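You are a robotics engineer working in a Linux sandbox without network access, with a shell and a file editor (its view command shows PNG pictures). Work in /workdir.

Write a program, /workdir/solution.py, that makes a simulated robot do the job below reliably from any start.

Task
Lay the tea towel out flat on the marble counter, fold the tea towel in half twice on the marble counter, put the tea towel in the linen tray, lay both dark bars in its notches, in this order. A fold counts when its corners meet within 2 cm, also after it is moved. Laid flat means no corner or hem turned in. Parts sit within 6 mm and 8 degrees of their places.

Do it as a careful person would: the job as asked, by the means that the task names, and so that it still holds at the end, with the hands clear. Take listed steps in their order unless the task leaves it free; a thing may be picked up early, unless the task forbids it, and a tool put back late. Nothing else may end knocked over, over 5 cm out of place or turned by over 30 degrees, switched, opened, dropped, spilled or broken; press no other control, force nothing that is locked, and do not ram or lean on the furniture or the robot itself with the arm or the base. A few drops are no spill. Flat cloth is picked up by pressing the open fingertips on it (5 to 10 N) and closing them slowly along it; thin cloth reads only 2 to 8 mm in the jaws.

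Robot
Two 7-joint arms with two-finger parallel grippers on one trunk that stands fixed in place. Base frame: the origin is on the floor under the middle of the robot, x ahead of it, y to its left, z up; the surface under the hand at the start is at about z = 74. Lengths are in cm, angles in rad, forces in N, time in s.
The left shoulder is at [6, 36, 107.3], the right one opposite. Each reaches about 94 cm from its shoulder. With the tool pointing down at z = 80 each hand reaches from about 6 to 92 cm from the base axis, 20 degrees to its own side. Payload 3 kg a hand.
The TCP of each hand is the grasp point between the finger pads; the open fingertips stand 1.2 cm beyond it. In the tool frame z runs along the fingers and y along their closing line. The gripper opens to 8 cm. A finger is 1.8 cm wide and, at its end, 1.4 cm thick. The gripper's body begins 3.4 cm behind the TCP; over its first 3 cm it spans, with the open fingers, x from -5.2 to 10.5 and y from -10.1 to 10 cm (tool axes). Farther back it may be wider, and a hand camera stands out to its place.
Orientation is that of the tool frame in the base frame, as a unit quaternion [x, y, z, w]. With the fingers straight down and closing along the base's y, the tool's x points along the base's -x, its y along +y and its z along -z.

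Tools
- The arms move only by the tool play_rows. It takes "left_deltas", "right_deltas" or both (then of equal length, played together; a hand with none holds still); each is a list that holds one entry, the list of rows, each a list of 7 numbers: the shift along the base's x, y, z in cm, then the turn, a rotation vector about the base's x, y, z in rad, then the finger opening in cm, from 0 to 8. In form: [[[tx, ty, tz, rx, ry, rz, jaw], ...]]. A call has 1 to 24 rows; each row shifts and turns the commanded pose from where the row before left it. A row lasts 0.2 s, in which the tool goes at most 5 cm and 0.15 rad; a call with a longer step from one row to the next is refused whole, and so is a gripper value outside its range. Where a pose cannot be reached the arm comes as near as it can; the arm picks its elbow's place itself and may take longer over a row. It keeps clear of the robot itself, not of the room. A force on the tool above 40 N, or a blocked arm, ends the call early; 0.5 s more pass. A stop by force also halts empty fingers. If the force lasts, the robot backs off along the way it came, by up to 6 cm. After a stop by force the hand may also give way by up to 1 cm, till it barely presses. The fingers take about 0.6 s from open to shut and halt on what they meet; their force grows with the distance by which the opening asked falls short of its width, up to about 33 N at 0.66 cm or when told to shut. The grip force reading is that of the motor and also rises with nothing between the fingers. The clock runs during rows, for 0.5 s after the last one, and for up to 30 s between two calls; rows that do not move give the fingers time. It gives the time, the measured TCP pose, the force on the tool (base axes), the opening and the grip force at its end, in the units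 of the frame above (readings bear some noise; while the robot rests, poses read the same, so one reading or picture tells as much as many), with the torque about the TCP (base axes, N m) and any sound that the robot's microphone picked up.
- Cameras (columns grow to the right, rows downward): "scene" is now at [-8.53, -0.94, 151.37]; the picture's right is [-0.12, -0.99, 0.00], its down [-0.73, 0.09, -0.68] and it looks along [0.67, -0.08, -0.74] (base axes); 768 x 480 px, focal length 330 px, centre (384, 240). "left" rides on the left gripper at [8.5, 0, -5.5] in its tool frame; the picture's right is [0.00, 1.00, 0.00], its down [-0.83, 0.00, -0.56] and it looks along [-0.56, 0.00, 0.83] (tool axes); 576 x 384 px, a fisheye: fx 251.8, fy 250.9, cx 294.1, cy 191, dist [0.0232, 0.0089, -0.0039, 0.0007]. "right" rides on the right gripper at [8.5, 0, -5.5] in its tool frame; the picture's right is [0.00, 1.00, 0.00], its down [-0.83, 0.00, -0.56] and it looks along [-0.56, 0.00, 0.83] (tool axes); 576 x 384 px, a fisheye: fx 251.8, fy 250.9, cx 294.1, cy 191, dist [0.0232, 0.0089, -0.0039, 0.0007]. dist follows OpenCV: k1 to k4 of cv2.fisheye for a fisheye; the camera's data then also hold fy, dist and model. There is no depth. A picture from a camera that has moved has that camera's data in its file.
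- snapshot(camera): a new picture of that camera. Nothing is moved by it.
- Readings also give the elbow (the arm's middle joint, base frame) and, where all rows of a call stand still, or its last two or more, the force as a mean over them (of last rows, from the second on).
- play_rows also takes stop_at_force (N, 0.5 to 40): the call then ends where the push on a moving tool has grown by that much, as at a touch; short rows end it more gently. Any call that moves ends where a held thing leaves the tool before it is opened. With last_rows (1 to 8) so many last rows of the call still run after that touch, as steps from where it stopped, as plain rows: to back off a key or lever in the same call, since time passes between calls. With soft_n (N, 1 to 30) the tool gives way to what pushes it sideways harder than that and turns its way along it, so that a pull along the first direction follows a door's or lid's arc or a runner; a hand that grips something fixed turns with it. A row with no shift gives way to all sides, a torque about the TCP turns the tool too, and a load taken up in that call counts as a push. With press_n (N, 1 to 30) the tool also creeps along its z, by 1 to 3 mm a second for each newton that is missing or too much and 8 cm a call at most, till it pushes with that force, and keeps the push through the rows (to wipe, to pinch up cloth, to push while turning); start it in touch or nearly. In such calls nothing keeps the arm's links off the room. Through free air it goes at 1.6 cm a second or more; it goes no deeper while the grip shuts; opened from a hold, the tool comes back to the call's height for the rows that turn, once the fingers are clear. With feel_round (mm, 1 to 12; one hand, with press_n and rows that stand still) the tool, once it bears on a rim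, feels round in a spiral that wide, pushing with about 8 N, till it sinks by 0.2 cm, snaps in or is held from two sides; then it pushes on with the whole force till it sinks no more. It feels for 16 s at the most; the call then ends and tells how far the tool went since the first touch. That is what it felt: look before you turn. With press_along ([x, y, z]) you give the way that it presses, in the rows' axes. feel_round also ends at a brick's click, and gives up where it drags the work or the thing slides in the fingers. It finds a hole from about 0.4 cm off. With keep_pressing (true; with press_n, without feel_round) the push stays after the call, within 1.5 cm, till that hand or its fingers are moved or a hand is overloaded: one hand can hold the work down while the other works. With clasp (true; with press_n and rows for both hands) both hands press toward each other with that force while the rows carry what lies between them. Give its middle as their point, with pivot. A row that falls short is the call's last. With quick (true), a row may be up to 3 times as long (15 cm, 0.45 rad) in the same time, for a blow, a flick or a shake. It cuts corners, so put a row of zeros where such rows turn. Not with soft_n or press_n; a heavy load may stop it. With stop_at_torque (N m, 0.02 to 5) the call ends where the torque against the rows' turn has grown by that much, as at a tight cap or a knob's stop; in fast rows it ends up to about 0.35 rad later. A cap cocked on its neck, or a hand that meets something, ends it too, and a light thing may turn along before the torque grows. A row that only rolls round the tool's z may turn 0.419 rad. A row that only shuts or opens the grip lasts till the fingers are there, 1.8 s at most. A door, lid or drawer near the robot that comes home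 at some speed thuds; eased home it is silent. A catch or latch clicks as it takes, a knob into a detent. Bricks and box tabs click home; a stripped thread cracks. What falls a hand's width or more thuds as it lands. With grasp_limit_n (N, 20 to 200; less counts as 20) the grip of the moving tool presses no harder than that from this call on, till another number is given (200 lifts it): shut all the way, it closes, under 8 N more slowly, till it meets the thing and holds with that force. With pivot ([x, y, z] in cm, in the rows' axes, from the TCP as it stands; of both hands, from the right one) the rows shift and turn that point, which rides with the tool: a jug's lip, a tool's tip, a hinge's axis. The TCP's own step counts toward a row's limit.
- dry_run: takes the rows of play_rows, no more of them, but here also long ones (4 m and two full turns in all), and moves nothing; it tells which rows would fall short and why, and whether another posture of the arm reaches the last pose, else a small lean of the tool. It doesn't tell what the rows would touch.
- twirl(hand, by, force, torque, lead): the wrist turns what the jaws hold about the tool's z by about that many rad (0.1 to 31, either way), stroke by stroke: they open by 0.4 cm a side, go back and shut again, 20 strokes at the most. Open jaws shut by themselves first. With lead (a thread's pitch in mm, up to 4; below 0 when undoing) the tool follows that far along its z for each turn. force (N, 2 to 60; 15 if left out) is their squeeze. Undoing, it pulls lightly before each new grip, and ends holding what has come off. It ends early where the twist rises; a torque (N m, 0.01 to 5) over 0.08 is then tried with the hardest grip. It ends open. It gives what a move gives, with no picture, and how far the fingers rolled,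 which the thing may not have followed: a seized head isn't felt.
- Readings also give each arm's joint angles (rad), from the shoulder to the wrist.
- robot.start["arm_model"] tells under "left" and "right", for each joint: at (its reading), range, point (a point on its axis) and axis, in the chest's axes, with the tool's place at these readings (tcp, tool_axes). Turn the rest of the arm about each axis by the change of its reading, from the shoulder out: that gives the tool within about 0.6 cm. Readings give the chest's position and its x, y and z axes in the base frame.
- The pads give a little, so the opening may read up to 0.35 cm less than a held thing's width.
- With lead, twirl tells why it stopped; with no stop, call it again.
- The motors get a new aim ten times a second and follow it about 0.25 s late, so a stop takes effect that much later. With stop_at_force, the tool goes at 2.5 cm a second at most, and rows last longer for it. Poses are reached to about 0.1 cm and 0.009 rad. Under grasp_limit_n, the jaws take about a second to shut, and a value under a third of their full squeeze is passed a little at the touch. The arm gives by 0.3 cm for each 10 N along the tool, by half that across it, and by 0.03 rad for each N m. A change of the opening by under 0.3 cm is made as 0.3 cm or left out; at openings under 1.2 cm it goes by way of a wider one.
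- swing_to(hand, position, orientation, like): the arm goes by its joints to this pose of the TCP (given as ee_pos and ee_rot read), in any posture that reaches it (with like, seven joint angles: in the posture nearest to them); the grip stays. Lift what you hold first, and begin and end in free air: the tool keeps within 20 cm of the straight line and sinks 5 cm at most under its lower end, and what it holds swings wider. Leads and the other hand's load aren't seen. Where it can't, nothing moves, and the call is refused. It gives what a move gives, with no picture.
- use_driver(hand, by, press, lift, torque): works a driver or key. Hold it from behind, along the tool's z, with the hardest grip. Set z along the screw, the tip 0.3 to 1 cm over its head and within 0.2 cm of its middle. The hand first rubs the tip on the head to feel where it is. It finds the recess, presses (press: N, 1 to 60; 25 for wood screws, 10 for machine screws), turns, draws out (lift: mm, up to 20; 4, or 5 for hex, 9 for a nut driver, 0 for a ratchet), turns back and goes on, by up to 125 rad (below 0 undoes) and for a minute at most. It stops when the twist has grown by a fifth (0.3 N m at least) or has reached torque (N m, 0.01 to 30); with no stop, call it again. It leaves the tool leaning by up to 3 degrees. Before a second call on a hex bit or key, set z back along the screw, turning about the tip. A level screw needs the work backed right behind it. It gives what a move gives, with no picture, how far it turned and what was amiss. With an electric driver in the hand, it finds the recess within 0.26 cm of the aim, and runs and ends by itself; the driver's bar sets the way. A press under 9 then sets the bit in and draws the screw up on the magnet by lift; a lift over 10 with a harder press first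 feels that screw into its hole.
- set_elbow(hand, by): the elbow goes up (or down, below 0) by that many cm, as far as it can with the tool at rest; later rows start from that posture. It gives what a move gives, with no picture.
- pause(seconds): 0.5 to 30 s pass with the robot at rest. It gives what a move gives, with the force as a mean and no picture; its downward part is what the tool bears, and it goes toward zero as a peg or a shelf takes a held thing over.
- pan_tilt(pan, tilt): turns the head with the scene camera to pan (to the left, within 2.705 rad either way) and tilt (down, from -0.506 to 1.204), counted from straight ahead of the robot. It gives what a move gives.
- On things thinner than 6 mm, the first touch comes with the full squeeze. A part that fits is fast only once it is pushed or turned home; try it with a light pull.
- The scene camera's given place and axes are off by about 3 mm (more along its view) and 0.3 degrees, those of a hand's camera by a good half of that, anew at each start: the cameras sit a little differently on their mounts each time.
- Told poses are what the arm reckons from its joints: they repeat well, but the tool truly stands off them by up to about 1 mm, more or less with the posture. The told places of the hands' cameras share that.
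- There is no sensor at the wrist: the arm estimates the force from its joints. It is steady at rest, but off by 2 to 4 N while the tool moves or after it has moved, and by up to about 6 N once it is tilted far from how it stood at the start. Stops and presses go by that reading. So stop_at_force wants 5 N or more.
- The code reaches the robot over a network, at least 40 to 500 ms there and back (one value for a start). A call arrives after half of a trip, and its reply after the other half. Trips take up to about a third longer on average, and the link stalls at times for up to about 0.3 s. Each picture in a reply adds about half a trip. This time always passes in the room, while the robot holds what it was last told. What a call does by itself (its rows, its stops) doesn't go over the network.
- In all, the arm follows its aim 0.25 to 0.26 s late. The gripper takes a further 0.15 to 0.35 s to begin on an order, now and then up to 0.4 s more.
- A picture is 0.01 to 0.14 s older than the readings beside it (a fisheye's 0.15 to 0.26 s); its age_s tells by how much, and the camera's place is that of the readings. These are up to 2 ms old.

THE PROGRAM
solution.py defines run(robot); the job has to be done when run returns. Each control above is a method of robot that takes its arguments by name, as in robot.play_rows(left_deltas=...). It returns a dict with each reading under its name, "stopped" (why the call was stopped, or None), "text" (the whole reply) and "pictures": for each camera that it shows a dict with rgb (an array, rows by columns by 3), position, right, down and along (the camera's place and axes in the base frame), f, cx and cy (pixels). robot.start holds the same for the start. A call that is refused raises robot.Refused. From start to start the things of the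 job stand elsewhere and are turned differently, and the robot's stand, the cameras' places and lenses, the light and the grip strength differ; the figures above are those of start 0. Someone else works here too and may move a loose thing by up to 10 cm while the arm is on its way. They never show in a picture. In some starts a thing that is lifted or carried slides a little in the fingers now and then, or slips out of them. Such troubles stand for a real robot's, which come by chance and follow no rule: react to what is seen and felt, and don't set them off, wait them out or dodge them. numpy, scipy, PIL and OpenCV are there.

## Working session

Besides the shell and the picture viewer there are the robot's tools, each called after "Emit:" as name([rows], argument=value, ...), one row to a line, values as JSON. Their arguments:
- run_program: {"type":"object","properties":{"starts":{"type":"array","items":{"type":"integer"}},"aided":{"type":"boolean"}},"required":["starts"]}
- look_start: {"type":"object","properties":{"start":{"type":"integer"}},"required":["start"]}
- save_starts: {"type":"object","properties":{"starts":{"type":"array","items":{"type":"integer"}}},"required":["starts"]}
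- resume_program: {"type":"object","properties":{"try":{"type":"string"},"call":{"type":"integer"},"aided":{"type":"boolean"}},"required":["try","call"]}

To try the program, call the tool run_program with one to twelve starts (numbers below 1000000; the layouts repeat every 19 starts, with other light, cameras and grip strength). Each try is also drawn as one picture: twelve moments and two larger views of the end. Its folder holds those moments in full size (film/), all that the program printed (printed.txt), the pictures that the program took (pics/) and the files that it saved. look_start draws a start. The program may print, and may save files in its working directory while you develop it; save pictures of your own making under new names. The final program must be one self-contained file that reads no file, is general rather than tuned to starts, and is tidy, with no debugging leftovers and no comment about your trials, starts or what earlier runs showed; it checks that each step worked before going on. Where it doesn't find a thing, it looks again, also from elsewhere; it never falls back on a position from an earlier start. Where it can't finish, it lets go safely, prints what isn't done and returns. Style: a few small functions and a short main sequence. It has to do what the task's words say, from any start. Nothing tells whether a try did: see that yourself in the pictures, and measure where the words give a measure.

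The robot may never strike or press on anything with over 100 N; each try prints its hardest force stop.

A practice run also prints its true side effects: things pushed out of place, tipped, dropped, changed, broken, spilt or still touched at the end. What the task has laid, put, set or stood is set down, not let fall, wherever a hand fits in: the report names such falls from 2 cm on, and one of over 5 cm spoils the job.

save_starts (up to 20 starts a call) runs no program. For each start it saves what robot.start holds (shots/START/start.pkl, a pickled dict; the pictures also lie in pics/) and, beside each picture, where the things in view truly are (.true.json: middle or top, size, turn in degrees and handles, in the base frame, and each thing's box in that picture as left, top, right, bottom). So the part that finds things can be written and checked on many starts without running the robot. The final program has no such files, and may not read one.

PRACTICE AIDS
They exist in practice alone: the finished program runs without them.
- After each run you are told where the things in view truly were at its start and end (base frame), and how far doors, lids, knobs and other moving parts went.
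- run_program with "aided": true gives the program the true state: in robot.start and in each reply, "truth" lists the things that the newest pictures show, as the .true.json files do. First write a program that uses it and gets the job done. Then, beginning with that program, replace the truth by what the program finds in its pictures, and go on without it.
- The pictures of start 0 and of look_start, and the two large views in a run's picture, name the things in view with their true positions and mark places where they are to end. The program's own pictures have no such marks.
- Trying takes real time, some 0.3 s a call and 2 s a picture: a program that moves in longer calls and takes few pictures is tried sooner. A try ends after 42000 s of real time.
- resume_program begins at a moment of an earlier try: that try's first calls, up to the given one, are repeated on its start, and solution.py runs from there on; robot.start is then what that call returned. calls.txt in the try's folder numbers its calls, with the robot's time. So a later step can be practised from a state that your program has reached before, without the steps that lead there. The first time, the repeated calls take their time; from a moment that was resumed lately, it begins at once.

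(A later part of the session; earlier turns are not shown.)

Emit:
run_program(starts=[204,205,206,207,208,209,210,211,212,213,214,215], aided=true)

```text
start 204: the program ran to its end; ended at 284 s after 126 calls; force stops 0; side effects: none; picture: runs/064_start204/film.png
truly, at the start (base frame, cm): tea towel middle [61.7, 40.0, 75.9], its own corners [[45.5, 37.3, 74.1], [60.0, 33.6, 74.1], [71.1, 49.2, 74.1], [65.2, 47.1, 75.0]], 23% lying open; marble counter top [74.9, 6.0, 74.0], turned 90.0 degrees; linen tray top [73.5, -32.0, 74.8], turned -90.0 degrees; dark bar middle [50.5, -26.4, 74.8], turned -93.0 degrees; dark bar middle [54.5, -30.7, 74.8], turned -90.0 degrees; linen tray middle [73.5, -32.0, 76.3], turned -90.0 degrees; mailer leaflet middle [89.5, 16.8, 88.7], turned -84.0 degrees; grounds drawer middle [56.4, -57.8, 76.3], turned -90.0 degrees
truly, at the end (base frame, cm): tea towel middle [75.3, -23.3, 76.2], its own corners [[64.5, -30.4, 75.8], [77.1, -11.8, 74.2], [79.3, -4.4, 74.1], [65.2, -29.8, 74.9]], 29% lying open; marble counter top [74.9, 6.0, 74.0], turned 90.0 degrees; linen tray top [73.5, -32.0, 74.8], turned -90.0 degrees; dark bar middle [50.5, -26.4, 74.8], turned -93.0 degrees; dark bar middle [54.5, -30.7, 74.8], turned -90.0 degrees; wing nut middle [55.0, 62.5, 75.2], turned -120.0 degrees; linen tray middle [73.5, -32.0, 76.3], turned -90.0 degrees; thick washer middle [66.5, 63.5, 74.4], turned -90.0 degrees; wing nut middle [59.5, 69.5, 75.2], turned -70.0 degrees; pusher block middle [74.0, 62.5, 75.8], turned -90.0 degrees; thick washer middle [67.5, 70.0, 74.4], turned -90.0 degrees; follower disc middle [78.0, 70.0, 75.8], turned -90.0 degrees; grounds drawer middle [56.4, -57.8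, 76.3], turned -90.0 degrees
truly, parts that move: blue mailer left inner wall turns from 90 (shut) to 0 (open) degrees: -0 at the start, -0 to -0 on the way, -0 at the end; blue mailer left wall top turns from 90 (shut) to 0 (open) degrees: -0 at the start, -0 to -0 on the way, -0 at the end; blue mailer left outer wall turns from 90 (shut) to 0 (open) degrees: -0 at the start, -0 to -0 on the way, -0 at the end; blue mailer left front ear turns from 90 (shut) to 0 (open) degrees: -0 at the start, -0 to -0 on the way, -0 at the end; blue mailer front wall turns from 90 (shut) to 0 (open) degrees: 0 at the start, 0 to 0 on the way, 0 at the end

start 205: the program ran to its end; ended at 288 s after 131 calls; force stops 0; side effects: none; picture: runs/064_start205/film.png
truly, at the start (base frame, cm): tea towel middle [73.4, 42.6, 76.2], its own corners [[57.6, 40.1, 74.1], [70.2, 36.0, 74.1], [83.6, 50.1, 74.1], [77.6, 47.2, 78.1]], 21% lying open; marble counter top [79.9, 6.0, 74.0], turned 90.0 degrees; linen tray top [78.5, -32.0, 74.8], turned -90.0 degrees; dark bar middle [55.4, -19.7, 74.8], turned -96.0 degrees; dark bar middle [61.2, -32.0, 74.8], turned -91.0 degrees; linen tray middle [78.5, -32.0, 76.3], turned -90.0 degrees; wing nut middle [60.0, 62.5, 75.2], turned -120.0 degrees; thick washer middle [71.5, 63.5, 74.4], turned -90.0 degrees
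truly, at the end (base frame, cm): tea towel middle [77.9, -31.7, 75.7], its own corners [[66.7, -25.0, 75.0], [69.0, -28.0, 76.8], [68.7, -31.0, 74.9], [67.9, -24.1, 75.2]], 24% lying open; marble counter top [79.9, 6.0, 74.0], turned 90.0 degrees; linen tray top [78.5, -32.0, 74.8], turned -90.0 degrees; dark bar middle [55.4, -19.7, 74.8], turned -96.0 degrees; dark bar middle [61.2, -32.0, 74.8], turned -91.0 degrees; wing nut middle [60.0, 62.5, 75.2], turned -120.0 degrees; linen tray middle [78.5, -32.0, 76.3], turned -90.0 degrees; thick washer middle [71.5, 63.5, 74.4], turned -90.0 degrees; wing nut middle [64.5, 69.5, 75.2], turned -70.0 degrees; pusher block middle [79.0, 62.5, 75.8], turned -90.0 degrees; thick washer middle [72.5, 70.0, 74.4], turned -90.0 degrees; follower disc middle [83.0, 70.0, 75.8], turned -90.0 degrees; grounds drawer middle [61.4, -57.8, 76.3], turned -90.0 degrees
truly, parts that move: blue mailer left inner wall turns from 90 (shut) to 0 (open) degrees: -0 at the start, -0 to -0 on the way, -0 at the end; blue mailer left wall top turns from 90 (shut) to 0 (open) degrees: -0 at the start, -0 to -0 on the way, -0 at the end; blue mailer left outer wall turns from 90 (shut) to 0 (open) degrees: -0 at the start, -0 to -0 on the way, -0 at the end; blue mailer left front ear turns from 90 (shut) to 0 (open) degrees: -0 at the start, -0 to -0 on the way, -0 at the end; blue mailer front wall turns from 90 (shut) to 0 (open) degrees: 0 at the start, 0 to 0 on the way, 0 at the end; blue mailer right front ear turns from 90 (shut) to 0 (open) degrees: -0 at the start, -0 to -0 on the way, -0 at the end; blue mailer right outer wall turns from 90 (shut) to 0 (open) degrees: -0 at the start, -0 to -0 on the way, -0 at the end

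start 206: the program ran to its end; ended at 511 s after 225 calls; force stops 0; side effects: none; picture: runs/064_start206/film.png
truly, at the start (base frame, cm): tea towel middle [75.2, 31.8, 76.0], its own corners [[59.0, 34.9, 74.1], [70.8, 25.8, 74.1], [86.5, 35.0, 74.1], [82.3, 37.4, 74.1]], 23% lying open; marble counter top [75.0, -4.0, 74.0], turned 90.0 degrees; linen tray top [73.5, -42.0, 74.8], turned -90.0 degrees; dark bar middle [48.3, -41.6, 74.8], turned -94.0 degrees; dark bar middle [54.2, -33.8, 74.8], turned -98.0 degrees; linen tray middle [73.5, -42.0, 76.3], turned -90.0 degrees; grounds drawer middle [56.4, -67.8, 76.3], turned -90.0 degrees; copper hopper middle [70.5, -67.8, 76.3], turned -90.0 degrees; wing nut middle [55.0, 52.5, 75.2], turned -120.0 degrees
truly, at the end (base frame, cm): tea towel middle [73.4, -41.4, 75.3], its own corners [[62.2, -33.8, 75.9], [62.1, -33.8, 74.9], [61.7, -34.6, 74.9], [62.6, -33.6, 76.0]], 25% lying open; marble counter top [75.0, -4.0, 74.0], turned 90.0 degrees; linen tray top [73.2, -42.0, 74.8], turned -90.0 degrees; dark bar middle [79.1, -42.0, 78.0], turned -90.0 degrees; dark bar middle [67.2, -42.1, 78.0], turned -89.0 degrees; linen tray middle [73.2, -42.0, 76.3], turned -90.0 degrees; copper hopper middle [70.5, -67.8, 76.3], turned -90.0 degrees; hopper lid middle [80.5, -63.3, 74.7], turned -90.0 degrees; grounds drawer middle [56.4, -67.8, 76.3], turned -90.0 degrees; wing nut middle [55.0, 52.5, 75.2], turned -120.0 degrees; thick washer middle [66.5, 53.5, 74.4], turned -90.0 degrees; wing nut middle [59.5, 59.5, 75.2], turned -70.0 degrees; ring burr middle [79.5, -73.3, 75.1], turned -20.0 degrees; pusher block middle [74.0, 52.5, 75.8], turned -90.0 degrees; thick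 washer middle [67.5, 60.0, 74.4], turned -90.0 degrees; follower disc middle [78.0, 60.0, 75.8], turned -90.0 degrees
truly, parts that move: blue mailer left inner wall turns from 90 (shut) to 0 (open) degrees: -0 at the start, -0 to -0 on the way, -0 at the end; blue mailer left outer wall turns from 90 (shut) to 0 (open) degrees: -0 at the start, -0 to -0 on the way, -0 at the end; blue mailer left front ear turns from 90 (shut) to 0 (open) degrees: -0 at the start, -0 to -0 on the way, -0 at the end; blue mailer front wall turns from 90 (shut) to 0 (open) degrees: -0 at the start, -0 to -0 on the way, -0 at the end; blue mailer right front ear turns from 90 (shut) to 0 (open) degrees: -0 at the start, -0 to -0 on the way, -0 at the end; blue mailer right outer wall turns from 90 (shut) to 0 (open) degrees: -0 at the start, -0 to -0 on the way, -0 at the end; blue mailer right inner wall turns from 90 (shut) to 0 (open) degrees: -0 at the start, -0 to -0 on the way, -0 at the end

start 207: the program ran to its end; ended at 435 s after 195 calls; force stops 0; side effects: none; picture: runs/064_start207/film.png
truly, at the start (base frame, cm): tea towel middle [60.0, 28.2, 76.1], its own corners [[44.4, 31.5, 74.1], [56.0, 22.7, 74.1], [70.5, 32.5, 74.1], [65.5, 33.4, 78.6]], 22% lying open; marble counter top [70.0, -4.0, 74.0], turned 90.0 degrees; linen tray top [68.5, -42.0, 74.8], turned -90.0 degrees; dark bar middle [45.0, -40.8, 74.8], turned -95.0 degrees; dark bar middle [50.9, -41.0, 74.8], turned 92.0 degrees; mailer leaflet middle [86.6, 6.6, 88.7], turned -77.0 degrees; linen tray middle [68.5, -42.0, 76.3], turned -90.0 degrees
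truly, at the end (base frame, cm): tea towel middle [68.2, -41.5, 75.3], its own corners [[57.5, -33.6, 76.5], [57.0, -34.0, 75.6], [56.5, -34.6, 74.9], [60.2, -33.6, 76.2]], 25% lying open; marble counter top [70.0, -4.0, 74.0], turned 90.0 degrees; linen tray top [68.8, -42.0, 74.8], turned -90.0 degrees; dark bar middle [74.9, -41.9, 78.0], turned -90.0 degrees; dark bar middle [62.8, -42.2, 78.0], turned 90.0 degrees; linen tray middle [68.8, -42.0, 76.3], turned -90.0 degrees; hopper lid middle [75.5, -63.3, 74.7], turned -90.0 degrees; copper hopper middle [65.5, -67.8, 76.3], turned -90.0 degrees; wing nut middle [50.0, 52.5, 75.2], turned -120.0 degrees; grounds drawer middle [51.4, -67.8, 76.3], turned -90.0 degrees; thick washer middle [61.5, 53.5, 74.4], turned -90.0 degrees; wing nut middle [54.5, 59.5, 75.2], turned -70.0 degrees; ring burr middle [74.5, -73.3, 75.1], turned -20.0 degrees; pusher block middle [69.0, 52.5, 75.8], turned -90.0 degrees; thick washer middle [62.5, 60.0, 74.4], turned -90.0 degrees; follower disc middle [73.0, 60.0, 75.8], turned -90.0 degrees
truly, parts that move: blue mailer left inner wall turns from 90 (shut) to 0 (open) degrees: -0 at the start, -0 to -0 on the way, -0 at the end; blue mailer left outer wall turns from 90 (shut) to 0 (open) degrees: -0 at the start, -0 to -0 on the way, -0 at the end; blue mailer left front ear turns from 90 (shut) to 0 (open) degrees: -0 at the start, -0 to -0 on the way, -0 at the end; blue mailer front wall turns from 90 (shut) to 0 (open) degrees: 0 at the start, 0 to 0 on the way, 0 at the end

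start 208: the program ran to its end; ended at 421 s after 204 calls; force stops 0; side effects: none; picture: runs/064_start208/film.png
truly, at the start (base frame, cm): tea towel middle [65.3, 27.7, 76.3], its own corners [[49.5, 24.3, 74.1], [63.8, 21.2, 74.1], [73.7, 34.7, 74.1], [64.4, 26.8, 80.0]], 20% lying open; marble counter top [75.0, -4.0, 74.0], turned 90.0 degrees; linen tray top [73.5, -42.0, 74.8], turned -90.0 degrees; dark bar middle [49.6, -42.7, 74.8], turned -96.0 degrees; dark bar middle [55.5, -33.5, 74.8], turned -87.0 degrees; linen tray middle [73.5, -42.0, 76.3], turned -90.0 degrees; grounds drawer middle [56.4, -67.8, 76.3], turned -90.0 degrees; copper hopper middle [70.5, -67.8, 76.3], turned -90.0 degrees
truly, at the end (base frame, cm): tea towel middle [70.2, 18.0, 74.5], its own corners [[72.9, 43.9, 75.2], [60.3, 9.8, 75.0], [71.5, -8.1, 74.2], [53.7, 23.1, 76.8]], 44% lying open; marble counter top [75.0, -4.0, 74.0], turned 90.0 degrees; linen tray top [73.5, -42.0, 74.8], turned -90.0 degrees; dark bar middle [49.6, -42.7, 74.8], turned -96.0 degrees; dark bar middle [55.5, -33.5, 74.8], turned -87.0 degrees; wing nut middle [55.0, 52.5, 75.2], turned -120.0 degrees; thick washer middle [66.5, 53.5, 74.4], turned -90.0 degrees; linen tray middle [73.5, -42.0, 76.3], turned -90.0 degrees; wing nut middle [59.5, 59.5, 75.2], turned -70.0 degrees; pusher block middle [74.0, 52.5, 75.8], turned -90.0 degrees; thick washer middle [67.5, 60.0, 74.4], turned -90.0 degrees; follower disc middle [78.0, 60.0, 75.8], turned -90.0 degrees
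truly, parts that move: blue mailer front wall turns from 90 (shut) to 0 (open) degrees: 0 at the start, 0 to 0 on the way, 0 at the end; blue mailer right front ear turns from 90 (shut) to 0 (open) degrees: -0 at the start, -0 to -0 on the way, -0 at the end

start 209: the program ran to its end; ended at 420 s after 198 calls; force stops 0; side effects: none; picture: runs/064_start209/film.png
truly, at the start (base frame, cm): tea towel middle [66.6, 24.0, 76.1], its own corners [[51.0, 19.4, 74.1], [65.8, 16.9, 74.1], [74.7, 32.6, 74.1], [68.4, 25.5, 81.4]], 22% lying open; marble counter top [75.0, -9.0, 74.0], turned 90.0 degrees; linen tray top [73.5, -47.0, 74.8], turned -90.0 degrees; dark bar middle [51.5, -42.7, 74.8], turned -93.0 degrees; dark bar middle [56.5, -46.5, 74.8], turned -92.0 degrees; wing nut middle [55.0, 47.5, 75.2], turned -120.0 degrees; pusher block middle [74.0, 47.5, 75.8], turned -90.0 degrees; thick washer middle [66.5, 48.5, 74.4], turned -90.0 degrees; linen tray middle [73.5, -47.0, 76.3], turned -90.0 degrees; mailer leaflet middle [93.9, -11.1, 88.7], turned -78.0 degrees; wing nut middle [59.5, 54.5, 75.2], turned -70.0 degrees
truly, at the end (base frame, cm): tea towel middle [72.8, -46.8, 75.4], its own corners [[60.7, -40.3, 74.9], [62.1, -38.9, 74.9], [62.1, -39.4, 74.9], [60.9, -40.2, 75.2]], 26% lying open; marble counter top [75.0, -9.0, 74.0], turned 90.0 degrees; linen tray top [73.1, -47.0, 74.8], turned -90.0 degrees; dark bar middle [79.0, -47.0, 78.0], turned -90.0 degrees; dark bar middle [67.0, -46.8, 78.0], turned -90.0 degrees; linen tray middle [73.1, -47.0, 76.3], turned -90.0 degrees; hopper lid middle [80.5, -68.3, 74.7], turned -90.0 degrees; copper hopper middle [70.5, -72.8, 76.3], turned -90.0 degrees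; wing nut middle [55.0, 47.5, 75.2], turned -120.0 degrees; grounds drawer middle [56.4, -72.8, 76.3], turned -90.0 degrees; thick washer middle [66.5, 48.5, 74.4], turned -90.0 degrees; wing nut middle [59.5, 54.5, 75.2], turned -70.0 degrees; ring burr middle [79.5, -78.3, 75.1], turned -20.0 degrees; pusher block middle [74.0, 47.5, 75.8], turned -90.0 degrees; thick washer middle [67.5, 55.0, 74.4], turned -90.0 degrees; follower disc middle [78.0, 55.0, 75.8], turned -90.0 degrees
truly, parts that move: blue mailer left inner wall turns from 90 (shut) to 0 (open) degrees: -0 at the start, -0 to -0 on the way, -0 at the end; blue mailer left front ear turns from 90 (shut) to 0 (open) degrees: -0 at the start, -0 to -0 on the way, -0 at the end; blue mailer front wall turns from 90 (shut) to 0 (open) degrees: 0 at the start, 0 to 0 on the way, 0 at the end

start 210: the program ran to its end; ended at 341 s after 140 calls; force stops 0; side effects: none; picture: runs/064_start210/film.png
truly, at the start (base frame, cm): tea towel middle [62.6, 39.8, 76.1], its own corners [[47.0, 38.2, 74.1], [60.8, 33.1, 74.1], [70.7, 48.0, 74.1], [62.8, 39.2, 79.0]], 21% lying open; marble counter top [64.9, 1.0, 74.0], turned 90.0 degrees; linen tray top [63.5, -37.0, 74.8], turned -90.0 degrees; dark bar middle [41.1, -30.3, 74.8], turned -88.0 degrees; dark bar middle [45.9, -35.5, 74.8], turned -91.0 degrees; linen tray middle [63.5, -37.0, 76.3], turned -90.0 degrees; mailer leaflet middle [78.6, 12.9, 88.7], turned -93.0 degrees; copper hopper middle [60.5, -62.8, 76.3], turned -90.0 degrees; hopper lid middle [70.5, -58.3, 74.7], turned -90.0 degrees; pusher block middle [64.0, 57.5, 75.8], turned -90.0 degrees; grounds drawer middle [46.4, -62.8, 76.3], turned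 -90.0 degrees; thick washer middle [56.5, 58.5, 74.4], turned -90.0 degrees; wing nut middle [45.0, 57.5, 75.2], turned -120.0 degrees
truly, at the end (base frame, cm): tea towel middle [65.2, -30.9, 76.4], its own corners [[61.3, -28.0, 76.4], [73.9, -16.1, 74.4], [74.2, -16.1, 74.3], [56.0, -33.3, 74.9]], 25% lying open; marble counter top [64.9, 1.0, 74.0], turned 90.0 degrees; linen tray top [63.5, -37.0, 74.8], turned -90.0 degrees; dark bar middle [41.1, -30.3, 74.8], turned -88.0 degrees; dark bar middle [45.9, -35.5, 74.8], turned -91.0 degrees; wing nut middle [45.0, 57.5, 75.2], turned -120.0 degrees; thick washer middle [56.5, 58.5, 74.4], turned -90.0 degrees; wing nut middle [49.5, 64.5, 75.2], turned -70.0 degrees; linen tray middle [63.5, -37.0, 76.3], turned -90.0 degrees; pusher block middle [64.0, 57.5, 75.8], turned -90.0 degrees; thick washer middle [57.5, 65.0, 74.4], turned -90.0 degrees; follower disc middle [68.0, 65.0, 75.8], turned -90.0 degrees
truly, parts that move: blue mailer left inner wall turns from 90 (shut) to 0 (open) degrees: -0 at the start, -0 to -0 on the way, -0 at the end; blue mailer left outer wall turns from 90 (shut) to 0 (open) degrees: -0 at the start, -0 to -0 on the way, -0 at the end; blue mailer left front ear turns from 90 (shut) to 0 (open) degrees: -0 at the start, -0 to -0 on the way, -0 at the end; blue mailer front wall turns from 90 (shut) to 0 (open) degrees: 0 at the start, 0 to 0 on the way, 0 at the end

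start 211: the program ran to its end; ended at 262 s after 122 calls; force stops 0; side effects: none; picture: runs/064_start211/film.png
truly, at the start (base frame, cm): tea towel middle [63.0, 27.7, 75.9], its own corners [[47.2, 24.6, 74.1], [60.1, 20.1, 74.1], [71.7, 35.6, 74.1], [67.3, 35.6, 74.7]], 21% lying open; marble counter top [69.9, -4.0, 74.0], turned 90.0 degrees; linen tray top [68.5, -42.0, 74.8], turned -90.0 degrees; dark bar middle [45.6, -32.2, 74.8], turned -95.0 degrees; dark bar middle [50.4, -37.3, 74.8], turned -91.0 degrees; linen tray middle [68.5, -42.0, 76.3], turned -90.0 degrees; mailer leaflet middle [86.4, -1.4, 88.7], turned -93.0 degrees
truly, at the end (base frame, cm): tea towel middle [69.7, -33.2, 76.1], its own corners [[60.1, -40.9, 74.9], [71.7, -15.1, 75.3], [71.9, -14.9, 74.1], [61.0, -39.7, 74.9]], 30% lying open; marble counter top [69.9, -4.0, 74.0], turned 90.0 degrees; linen tray top [68.5, -42.0, 74.8], turned -90.0 degrees; dark bar middle [45.6, -32.2, 74.8], turned -95.0 degrees; dark bar middle [50.4, -37.3, 74.8], turned -91.0 degrees; wing nut middle [50.0, 52.5, 75.2], turned -120.0 degrees; thick washer middle [61.5, 53.5, 74.4], turned -90.0 degrees; wing nut middle [54.5, 59.5, 75.2], turned -70.0 degrees; pusher block middle [69.0, 52.5, 75.8], turned -90.0 degrees; linen tray middle [68.5, -42.0, 76.3], turned -90.0 degrees; thick washer middle [62.5, 60.0, 74.4], turned -90.0 degrees; follower disc middle [73.0, 60.0, 75.8], turned -90.0 degrees
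truly, parts that move: blue mailer left front ear turns from 90 (shut) to 0 (open) degrees: -0 at the start, -0 to -0 on the way, -0 at the end; blue mailer front wall turns from 90 (shut) to 0 (open) degrees: 0 at the start, 0 to 0 on the way, 0 at the end; blue mailer right front ear turns from 90 (shut) to 0 (open) degrees: -0 at the start, -0 to -0 on the way, -0 at the end; blue mailer right outer wall turns from 90 (shut) to 0 (open) degrees: -0 at the start, -0 to -0 on the way, -0 at the end; blue mailer right inner wall turns from 90 (shut) to 0 (open) degrees: -0 at the start, -0 to -0 on the way, -0 at the end

start 212: the program ran to its end; ended at 258 s after 121 calls; force stops 0; side effects: none; picture: runs/064_start212/film.png
truly, at the start (base frame, cm): tea towel middle [62.3, 28.4, 76.2], its own corners [[47.6, 22.0, 74.1], [62.6, 21.6, 74.1], [68.8, 38.5, 74.1], [63.6, 25.5, 79.7]], 22% lying open; marble counter top [69.9, -9.0, 74.0], turned 90.0 degrees; linen tray top [68.5, -47.0, 74.8], turned -90.0 degrees; dark bar middle [43.6, -43.6, 74.8], turned -92.0 degrees; dark bar middle [49.4, -45.6, 74.8], turned -79.0 degrees; mailer leaflet middle [87.4, -3.2, 88.7], turned -86.0 degrees; linen tray middle [68.5, -47.0, 76.3], turned -90.0 degrees
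truly, at the end (base frame, cm): tea towel middle [69.6, -46.3, 75.5], its own corners [[57.8, -39.0, 76.4], [58.0, -39.4, 75.8], [59.0, -41.5, 74.9], [65.9, -44.7, 75.5]], 25% lying open; marble counter top [69.9, -9.0, 74.0], turned 90.0 degrees; linen tray top [68.5, -47.0, 74.8], turned -90.0 degrees; dark bar middle [43.6, -43.6, 74.8], turned -92.0 degrees; dark bar middle [49.4, -45.6, 74.8], turned -79.0 degrees; wing nut middle [50.0, 47.5, 75.2], turned -120.0 degrees; thick washer middle [61.5, 48.5, 74.4], turned -90.0 degrees; wing nut middle [54.5, 54.5, 75.2], turned -70.0 degrees; linen tray middle [68.5, -47.0, 76.3], turned -90.0 degrees; pusher block middle [69.0, 47.5, 75.8], turned -90.0 degrees; thick washer middle [62.5, 55.0, 74.4], turned -90.0 degrees; follower disc middle [73.0, 55.0, 75.8], turned -90.0 degrees

start 213: the program ran to its end; ended at 381 s after 186 calls; force stops 0; side effects: none; picture: runs/064_start213/film.png
truly, at the start (base frame, cm): tea towel middle [65.4, 37.1, 75.9], its own corners [[49.2, 35.3, 74.1], [64.2, 30.4, 74.1], [74.0, 45.8, 74.1], [70.2, 41.0, 75.1]], 23% lying open; marble counter top [70.0, -4.0, 74.0], turned 90.0 degrees; linen tray top [68.5, -42.0, 74.8], turned -90.0 degrees; dark bar middle [46.2, -42.7, 74.8], turned -90.0 degrees; dark bar middle [51.3, -41.4, 74.8], turned -88.0 degrees; linen tray middle [68.5, -42.0, 76.3], turned -90.0 degrees; mailer leaflet middle [87.5, -2.2, 88.7], turned -99.0 degrees; copper hopper middle [65.5, -67.8, 76.3], turned -90.0 degrees; grounds drawer middle [51.4, -67.8, 76.3], turned -90.0 degrees
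truly, at the end (base frame, cm): tea towel middle [68.5, -41.3, 75.4], its own corners [[56.6, -34.2, 75.7], [56.0, -35.2, 75.1], [56.3, -35.1, 74.9], [59.4, -35.0, 75.5]], 25% lying open; marble counter top [70.0, -4.0, 74.0], turned 90.0 degrees; linen tray top [68.3, -42.0, 74.8], turned -90.0 degrees; dark bar middle [74.3, -42.1, 78.0], turned -90.0 degrees; dark bar middle [62.4, -42.1, 78.0], turned -90.0 degrees; linen tray middle [68.3, -42.0, 76.3], turned -90.0 degrees; hopper lid middle [75.5, -63.3, 74.7], turned -90.0 degrees; copper hopper middle [65.5, -67.8, 76.3], turned -90.0 degrees; wing nut middle [50.0, 52.5, 75.2], turned -120.0 degrees; grounds drawer middle [51.4, -67.8, 76.3], turned -90.0 degrees; thick washer middle [61.5, 53.5, 74.4], turned -90.0 degrees; wing nut middle [54.5, 59.5, 75.2], turned -70.0 degrees; ring burr middle [74.5, -73.3, 75.1], turned -20.0 degrees; pusher block middle [69.0, 52.5, 75.8], turned -90.0 degrees; thick washer middle [62.5, 60.0, 74.4], turned -90.0 degrees; follower disc middle [73.0, 60.0, 75.8], turned -90.0 degrees
truly, parts that move: blue mailer left front ear turns from 90 (shut) to 0 (open) degrees: -0 at the start, -0 to -0 on the way, -0 at the end; blue mailer front wall turns from 90 (shut) to 0 (open) degrees: 0 at the start, 0 to 0 on the way, 0 at the end; blue mailer right front ear turns from 90 (shut) to 0 (open) degrees: -0 at the start, -0 to -0 on the way, -0 at the end

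start 214: the program ran to its end; ended at 457 s after 231 calls; force stops 0; side effects: none; picture: runs/064_start214/film.png
truly, at the start (base frame, cm): tea towel middle [70.6, 23.6, 76.0], its own corners [[55.2, 24.0, 74.1], [67.8, 17.2, 74.1], [82.7, 29.5, 74.1], [75.1, 29.5, 75.4]], 21% lying open; marble counter top [75.0, -9.0, 74.0], turned 90.0 degrees; linen tray top [73.5, -47.0, 74.8], turned -90.0 degrees; dark bar middle [50.3, -46.6, 74.8], turned -90.0 degrees; dark bar middle [55.4, -50.1, 74.8], turned 94.0 degrees; grounds drawer middle [56.4, -72.8, 76.3], turned -90.0 degrees; mailer leaflet middle [93.9, 4.0, 88.7], turned -86.0 degrees; wing nut middle [55.0, 47.5, 75.2], turned -120.0 degrees; pusher block middle [74.0, 47.5, 75.8], turned -90.0 degrees; thick washer middle [66.5, 48.5, 74.4], turned -90.0 degrees
truly, at the end (base frame, cm): tea towel middle [73.8, -46.6, 75.3], its own corners [[61.7, -39.2, 74.9], [62.9, -38.5, 75.0], [62.9, -39.1, 74.9], [63.0, -38.4, 76.0]], 25% lying open; marble counter top [75.0, -9.0, 74.0], turned 90.0 degrees; linen tray top [73.3, -47.0, 74.8], turned -90.0 degrees; dark bar middle [79.3, -46.7, 78.0], turned -90.0 degrees; dark bar middle [55.0, -49.9, 74.8], turned 95.0 degrees; linen tray middle [73.3, -47.0, 76.3], turned -90.0 degrees; grounds drawer middle [56.4, -72.8, 76.3], turned -90.0 degrees; copper hopper middle [70.5, -72.8, 76.3], turned -90.0 degrees; wing nut middle [55.0, 47.5, 75.2], turned -120.0 degrees; hopper lid middle [80.5, -68.3, 74.7], turned -90.0 degrees; thick washer middle [66.5, 48.5, 74.4], turned -90.0 degrees; wing nut middle [59.5, 54.5, 75.2], turned -70.0 degrees; pusher block middle [74.0, 47.5, 75.8], turned -90.0 degrees; thick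 washer middle [67.5, 55.0, 74.4], turned -90.0 degrees; ring burr middle [79.5, -78.3, 75.1], turned -20.0 degrees; follower disc middle [78.0, 55.0, 75.8], turned -90.0 degrees
truly, parts that move: blue mailer left front ear turns from 90 (shut) to 0 (open) degrees: -0 at the start, -0 to -0 on the way, -0 at the end; blue mailer left outer wall turns from 90 (shut) to 0 (open) degrees: -0 at the start, -0 to -0 on the way, -0 at the end; blue mailer front wall turns from 90 (shut) to 0 (open) degrees: -0 at the start, -0 to -0 on the way, -0 at the end; blue mailer right front ear turns from 90 (shut) to 0 (open) degrees: -0 at the start, -0 to -0 on the way, -0 at the end; blue mailer right outer wall turns from 90 (shut) to 0 (open) degrees: -0 at the start, -0 to -0 on the way, -0 at the end; blue mailer right inner wall turns from 90 (shut) to 0 (open) degrees: -0 at the start, -0 to -0 on the way, -0 at the end

start 215: the program ran to its end; ended at 534 s after 237 calls; force stops 0; side effects: none; picture: runs/064_start215/film.png
truly, at the start (base frame, cm): tea towel middle [59.9, 17.5, 75.9], its own corners [[44.7, 15.0, 74.1], [59.5, 10.9, 74.2], [68.0, 27.4, 74.1], [58.7, 15.3, 80.3]], 20% lying open; marble counter top [70.0, -14.0, 74.0], turned 90.0 degrees; linen tray top [68.5, -52.0, 74.8], turned -90.0 degrees; dark bar middle [44.4, -49.2, 74.8], turned -87.0 degrees; dark bar middle [49.7, -51.8, 74.8], turned -95.0 degrees; linen tray middle [68.5, -52.0, 76.3], turned -90.0 degrees; mailer leaflet middle [86.4, -7.9, 88.7], turned -98.0 degrees
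truly, at the end (base frame, cm): tea towel middle [68.5, -50.5, 75.2], its own corners [[57.5, -42.0, 75.5], [58.8, -41.6, 74.9], [58.3, -41.1, 75.0], [62.4, -44.5, 75.1]], 26% lying open; marble counter top [70.0, -14.0, 74.0], turned 90.0 degrees; linen tray top [68.0, -50.4, 74.8], turned -95.0 degrees; dark bar middle [74.1, -51.1, 78.0], turned -94.0 degrees; dark bar middle [54.0, -22.6, 74.8], turned -91.0 degrees; wing nut middle [50.0, 42.5, 75.2], turned -120.0 degrees; thick washer middle [61.5, 43.5, 74.4], turned -90.0 degrees; wing nut middle [54.5, 49.5, 75.2], turned -70.0 degrees; linen tray middle [68.0, -50.4, 76.3], turned -95.0 degrees; pusher block middle [69.0, 42.5, 75.8], turned -90.0 degrees; mailer leaflet middle [86.4, -7.9, 88.7], turned -98.0 degrees; thick washer middle [62.5, 50.0, 74.4], turned -90.0 degrees; follower disc middle [73.0, 50.0, 75.8], turned -90.0 degrees; press bar middle [48.5, 65.0, 74.9], turned -88.0 degrees
```

```bash
cd /workdir; for d in runs/064_*; do mkdir -p keep/$(basename $d); cp -r $d/pics keep/$(basename $d)/; done; python dev/story.py 64 40 | sed 's/ [0-9]*:Lc0([0-9,.]*) ~ [0-9]*tail:Rc2([0-9,.]*) △ [0-9]*:Rc1([0-9,.]*) LAY/ OK/'; python dev/pq.py 64 | cut -c1-150
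```

```text
s204 [284] DRAW OK U0.64@59(0.98) U0.63@67(0.98) F1 72:L0.53R0.38 F2 pack84=1.2 pack90=1.2 pack96=1.2 STOW pack103=2.4 tray121=30.0 {towel is out of shape} {towel is not folded and in the tray, and}
s205 [288] OK U0.90@56(0.99) U1.02@64(0.96) F1 69:L0.46R0.36 F2 pack81=1.6 pack87=1.6 pack93=1.3 STOW pack101=2.2 pack108=2.3 tray126=7.0 {towel is out of shape} {towel is not folded and in the tray, and}
s206 [510] OK U1.74@54(0.97) SMOOTH U0.65@67(0.99) U0.63@75(0.97) F1 80:L0.23R0.25 F2 pack92=1.3 pack98=1.3 pack104=1.2 STOW pack111=2.3 tray129=1.7 BAR BAR !152: the held thing left t {stopped in row 3 (right hand): the held } BAR {something is in the fingers' way} BAR {bar does not find the notches} BAR {something is in the fingers' way} BAR {something is in the fingers' way} BAR {something is in the fingers' way} BAR {bars are not both in their notches}
s207 [0] DRAW OK U3.39@59(0.93) SMOOTH U1.32@72(0.97) SMOOTH U0.71@85(0.98) U0.65@93(0.97) F1 98:L0.24R0.26 F2 pack110=2.0 pack116=2.0 pack122=1.6 STOW pack130=2.7 pack137=2.7 tray155=4.0 BAR DRAG BAR shift0.15 shift-0.15 {The towel lies folded in the tray, under}
s208 [421] 19:Lc0(1,0.26) ~ 29tail:Rc2(3,0.77) △ !30: the held thing left t {stopped in row 3 (right hand): the held } 50:Lc2(3,0.0) 54:Lc2(3,0.86) ~ ~ 70tail:Rc1(1,0.67) △ 90:Lc3(2,0.7) ~ 100tail:Rc1(2,0.74) △ 120:Lc0(1,0.42) ~ 130tail:Rc2(0,0.74) △ FLAP {left hand did not get where it was sent} FLAP {left hand did not get where it was sent} FLAP {left hand did not get where it was sent} {left hand did not get where it was sent} {towel is not laid flat} {towel is not folded and in the tray, and}
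s209 [0] 19:Lc0(1,0.21) ~ 29tail:Rc2(4,0.06) 33tail:Rc2(2,0.6) △ 47:Rc1(2,0.24) LAY U2.54@58(0.97) SMOOTH U0.60@71(0.99) U0.60@79(0.99) F1 84:L0.21R0.57 F2 pack96=1.6 pack102=1.6 pack108=1.7 STOW pack115=1.9 tray145=2.0 BAR DRAG BAR shift0.03 shift0.15 {The towel lies folded in the tray, under}
s210 [341] OK U0.63@54(0.99) U0.52@62(0.99) F1 67:L0.2R0.29 F2 pack79=1.7 pack85=1.7 pack91=1.7 STOW pack98=1.6 pack105=1.7 tray135=25.0 {towel is out of shape} {towel is not folded and in the tray, and}
s211 [262] OK U0.98@54(0.97) U0.98@62(0.98) F1 67:L0.25R0.32 F2 pack79=1.6 pack85=1.6 pack91=1.5 STOW pack99=2.2 tray117=28.6 {towel is out of shape} {towel is not folded and in the tray, and}
s212 [258] OK U0.66@54(0.98) U1.14@62(0.97) F1 67:L0.71R0.25 F2 pack79=1.9 pack85=1.7 pack91=1.6 STOW pack98=2.9 tray116=9.9 {towel does not lie neatly in the tray} {towel is not folded and in the tray, and}
s213 [0] OK U1.02@54(0.98) U1.10@62(0.98) F1 67:L0.62R0.4 F2 pack79=2.4 pack85=2.2 pack91=2.0 STOW pack99=1.9 tray117=3.4 BAR DRAG BAR {bar does not find the notches} BAR shift-0.1 shift-0.08 {The towel lies folded in the tray, under}
s214 [457] OK U0.66@54(0.98) U0.81@62(0.96) F1 67:L0.49R0.49 F2 pack79=1.8 pack85=1.8 pack91=1.8 STOW pack99=2.0 pack106=2.1 tray124=1.8 BAR BAR {something is in the fingers' way} BAR {something is in the fingers' way} BAR {something is in the fingers' way} BAR {something is in the fingers' way} BAR {bar does not find the notches} BAR {something is in the fingers' way} BAR {bar does not find the notches} {bars are not both in their notches}
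s215 [534] 23:Lc0(1,0.0) 27:Lc0(1,0.18) ~ 37tail:Rc2(5,0.48) △ 57:Lc3(1,0.52) ~ 67tail:Rc1(4,0.24) △ 81:Rc2(2,0.24) LAY U0.75@92(0.99) F1 97:L0.22R0.64 F2 pack109=5.1 pack115=5.6 pack121=5.7 STOW pack129=5.7 pack136=5.6 tray154=5.5 BAR BAR !175: the held thing left t {stopped in row 3 (right hand): the held } BAR !185: the held thing left t {stopped in row 3 (right hand): the held } BAR !196: the held thing left t {stopped in row 5 (right hand): the held } DRAG DRAG BAR !223: the held thing left t {stopped in row 5 (right hand): the held } BAR !233: the held thing left t {stopped in row 3 (right hand): the held } {bars are not both in their notches}
s204
   sk0.91 far-near R(+0.0,+0.0,-0.2) L(-0.2,+0.2,-1.2) len45.3 0.21 0.24
     84 0.9/1.2 (+0.0,+0.0,+0.1) (-0.0,+0.0,+0.2) (+0.1,-0.7,+0.3) (-0.1,+0.1,+1.2) 0.035 [0.1,-0.3] [-0.5,-0.5]
     90 0.9/1.2 (+0.0,+0.0,+0.1) (-0.0,+0.0,+0.2) (+0.1,-0.7,+0.3) (-0.1,+0.1,+1.2) 0.035 [0.1,-0.3] [-0.4,-0.2]
     96 0.9/1.2 (+0.0,+0.0,+0.1) (-0.0,+0.0,+0.2) (+0.1,-0.7,+0.3) (-0.1,+0.1,+1.1) 0.035 [0.1,-0.3] [-0.4,-0.3]
s205
   sk0.62 far-near R(-0.2,-0.7,-0.2) L(+0.3,-0.1,-0.7) len45.3 0.23 0.23
     81 1.3/1.6 (+0.1,-0.1,+0.1) (-0.1,+0.1,+0.1) (+0.4,-0.6,+1.1) (+0.1,+0.7,+1.5) 0.034 [-0.0,1.0] [-0.4,-0.5]
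     87 1.3/1.6 (+0.1,-0.1,+0.1) (-0.1,+0.1,+0.1) (+0.4,-0.6,+1.1) (+0.1,+0.7,+1.5) 0.034 [-0.1,0.9] [-0.4,-0.6]
     93 1.3/1.3 (+0.1,-0.1,+0.1) (-0.1,+0.1,+0.1) (+0.4,-0.7,+0.9) (+0.0,+0.5,+1.3) 0.033 [0.1,0.5] [-0.4,-0.4]
s206
   sk0.70 far-near R(-0.2,-0.7,-0.2) L(+0.1,+0.0,-0.2) len45.2 0.23 0.25
     92 0.5/1.3 (-0.0,-0.1,+0.1) (+0.0,+0.2,+0.2) (+0.2,-0.3,+1.3) (+0.1,+0.2,+1.4) 0.034 [-0.2,-0.2] [0.1,-0.1]
     98 0.5/1.3 (-0.0,-0.1,+0.1) (+0.0,+0.2,+0.2) (+0.2,-0.3,+1.3) (+0.1,+0.2,+1.4) 0.033 [-0.2,-0.2] [-0.1,-0.1]
     104 0.5/1.2 (+0.0,-0.1,+0.1) (+0.0,+0.2,+0.2) (+0.2,-0.3,+1.2) (+0.1,+0.2,+1.3) 0.033 [0.1,-0.2] [0.1,-0.1]
     129 1.3/1.7 (-0.2,-0.4,+0.9) (+0.2,+0.4,+0.9) (+0.2,+0.4,+1.9) (+0.6,+0.5,+2.0) 0.058
s207
   sk0.42 far-near R(+0.1,-0.8,-0.9) L(+0.5,+0.2,+0.0) len44.9 0.22 0.24
     110 1.2/2.0 (-0.1,-0.3,+0.1) (+0.0,+0.3,+1.2) (-0.4,+0.2,+1.5) (-0.5,+0.8,+1.7) 0.036 [0.2,0.5] [-0.5,-0.0]
     116 1.2/2.0 (+0.0,-0.3,+0.1) (+0.0,+0.3,+1.2) (-0.3,+0.2,+1.5) (-0.4,+0.8,+1.7) 0.036 [0.1,0.6] [-0.5,0.0]
     122 1.0/1.6 (+0.1,-0.2,+0.1) (-0.0,+0.2,+1.1) (-0.2,+0.4,+1.3) (-0.3,+0.7,+1.4) 0.034 [-0.1,0.6] [-0.5,-0.3]
     155 3.7/4.0 (-0.2,-0.3,+0.9) (+0.2,+0.3,+1.6) (+0.7,+0.8,+2.4) (+3.4,+0.7,+2.2) 0.062
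s208
s209
   sk0.30 far-near R(+0.1,-0.2,-0.2) L(+0.4,-0.2,-0.1) len45.5 0.21 0.18
     96 1.5/1.6 (+0.1,-0.0,+0.1) (-0.0,+0.1,+0.2) (+1.0,-0.9,+0.6) (+1.1,-0.9,+0.7) 0.034 [1.3,-0.2] [0.3,-0.1]
     102 1.5/1.6 (+0.1,-0.0,+0.1) (-0.0,+0.1,+0.2) (+1.0,-0.9,+0.6) (+1.1,-0.9,+0.7) 0.034 [1.3,-0.3] [0.4,-0.2]
     108 1.6/1.7 (+0.1,-0.0,+0.1) (-0.0,+0.1,+0.2) (+1.0,-1.0,+0.6) (+1.1,-1.0,+0.8) 0.034 [1.4,-0.3] [0.2,-0.2]
     145 2.0/2.0 (+0.0,-0.2,+0.9) (+0.0,+0.2,+0.9) (-1.4,-1.1,+0.9) (-1.2,-1.1,+1.2) 0.061
s210
   sk0.75 far-near R(-0.1,-0.1,-0.2) L(-0.1,+0.1,-1.1) len45.4 0.2 0.29
     79 0.9/1.7 (+0.0,-0.1,+0.1) (+0.0,+0.0,+0.3) (-0.2,-0.8,+0.3) (-0.1,+0.1,+1.7) 0.033 [-0.0,-0.4] [-0.2,-0.3]
     85 0.9/1.7 (+0.0,-0.1,+0.1) (+0.0,+0.0,+0.3) (-0.2,-0.8,+0.3) (-0.1,+0.1,+1.7) 0.033 [-0.0,-0.3] [-0.1,-0.3]
     91 0.9/1.7 (+0.0,-0.1,+0.1) (+0.0,+0.0,+0.3) (-0.2,-0.8,+0.3) (-0.1,+0.1,+1.7) 0.033 [-0.0,-0.4] [-0.1,-0.3]
s211
   sk0.24 far-near R(+0.2,-0.5,-1.4) L(+0.4,-0.1,-0.1) len45.2 0.22 0.22
     79 0.5/1.6 (+0.1,-0.2,+0.1) (-0.1,+0.2,+1.1) (-0.0,+0.1,+1.4) (-0.0,+0.3,+1.6) 0.034 [0.0,0.1] [-0.2,-0.2]
     85 0.5/1.6 (+0.1,-0.2,+0.1) (-0.1,+0.2,+1.1) (-0.0,+0.1,+1.4) (-0.0,+0.3,+1.6) 0.034 [0.0,0.2] [-0.5,-0.3]
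     91 0.5/1.5 (+0.2,-0.2,+0.1) (-0.2,+0.2,+1.0) (+0.0,+0.0,+1.3) (+0.0,+0.3,+1.5) 0.034 [0.1,0.1] [-0.3,-0.3]
s212
   sk0.51 far-near R(-0.1,-1.0,-1.2) L(+0.0,-0.1,-0.8) len45.0 0.22 0.25
     79 1.5/1.9 (-0.0,-0.2,+0.1) (+0.1,+0.1,+1.1) (+0.2,-0.8,+1.1) (-0.8,+0.4,+1.8) 0.032 [0.1,0.4] [-0.4,-0.4]
     85 1.5/1.7 (+0.0,-0.0,+0.1) (-0.1,+0.1,+1.0) (+0.2,-0.6,+0.9) (-0.7,+0.6,+1.5) 0.032 [-0.0,0.6] [-0.4,-0.4]
     91 1.5/1.6 (+0.0,-0.0,+0.1) (-0.1,+0.1,+0.8) (+0.2,-0.8,+0.7) (-0.7,+0.5,+1.3) 0.031 [0.0,0.4] [-0.4,-0.3]
     116 9.9/9.9 (+0.5,-1.0,+0.9) (-0.5,+1.1,+1.8) (-0.7,+1.5,+2.4) (+7.4,-4.2,+1.5) 0.106
s213
   sk0.49 far-near R(-0.1,-0.3,-0.1) L(+0.2,-0.2,-0.1) len45.5 0.22 0.22
     79 2.2/2.4 (-0.0,+0.0,+0.2) (+0.1,+0.0,+0.4) (-0.4,+0.2,+1.3) (+0.4,+2.2,+1.0) 0.033 [0.6,0.0] [-0.1,-0.3]
     85 2.1/2.2 (+0.0,+0.0,+0.2) (+0.0,+0.0,+0.3) (-0.4,+0.2,+1.0) (+0.4,+2.1,+0.8) 0.032 [0.5,-0.1] [-0.1,-0.3]
     91 1.9/2.0 (+0.0,+0.0,+0.1) (-0.0,+0.0,+0.3) (-0.4,+0.1,+0.9) (+0.5,+1.8,+0.8) 0.031 [0.3,-0.2] [-0.0,-0.3]
     117 3.4/3.4 (+0.1,+0.0,+0.9) (-0.1,-0.1,+1.1) (+0.4,+0.8,+1.7) (+3.3,+0.1,+1.5) 0.061
s214
   sk0.66 far-near R(-0.1,-0.1,-0.4) L(+0.0,+0.0,-1.1) len45.4 0.21 0.22
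     79 1.7/1.8 (+0.0,+0.0,+0.1) (+0.0,+0.0,+0.3) (+0.9,-1.4,+0.1) (+0.2,-0.1,+1.2) 0.033 [0.2,0.3] [-0.5,-0.2]
     85 1.7/1.8 (+0.0,+0.0,+0.1) (+0.0,+0.0,+0.3) (+0.9,-1.4,+0.1) (+0.2,-0.1,+1.2) 0.034 [0.2,0.2] [-0.5,-0.4]
     91 1.7/1.8 (+0.0,+0.0,+0.1) (+0.0,+0.0,+0.3) (+0.9,-1.4,+0.1) (+0.1,-0.1,+1.1) 0.034 [0.1,0.4] [-0.5,-0.3]
     124 1.4/1.8 (+0.0,-0.3,+0.9) (-0.1,+0.3,+1.0) (-1.2,-0.4,+0.9) (+0.0,+0.4,+2.0) 0.059
s215
   sk0.58 far-near R(+0.4,+0.4,-0.1) L(-0.3,+0.9,-0.3) len45.2 0.22 0.22
     109 5.1/5.1 (+0.2,+0.1,+0.1) (-0.2,-0.2,+0.2) (+2.2,+4.3,+0.4) (+0.4,-0.4,+0.3) 0.040 [0.2,0.6] [-0.1,1.2]
     115 5.6/5.6 (+0.2,+0.2,+0.1) (-0.2,-0.1,+0.2) (+2.3,+4.2,+0.3) (+0.4,-1.0,+0.2) 0.039 [0.3,0.5] [0.5,1.2]
     121 5.7/5.7 (+0.2,+0.2,+0.1) (-0.2,-0.2,+0.2) (+1.5,+4.5,+0.3) (+0.8,-1.2,+0.3) 0.047 [0.1,0.1] [0.3,1.6]
     154 5.5/5.5 (+0.2,-0.2,+0.9) (-0.2,+0.2,+1.0) (+4.2,-2.9,+1.1) (-0.9,-0.8,+1.5) 0.047
```

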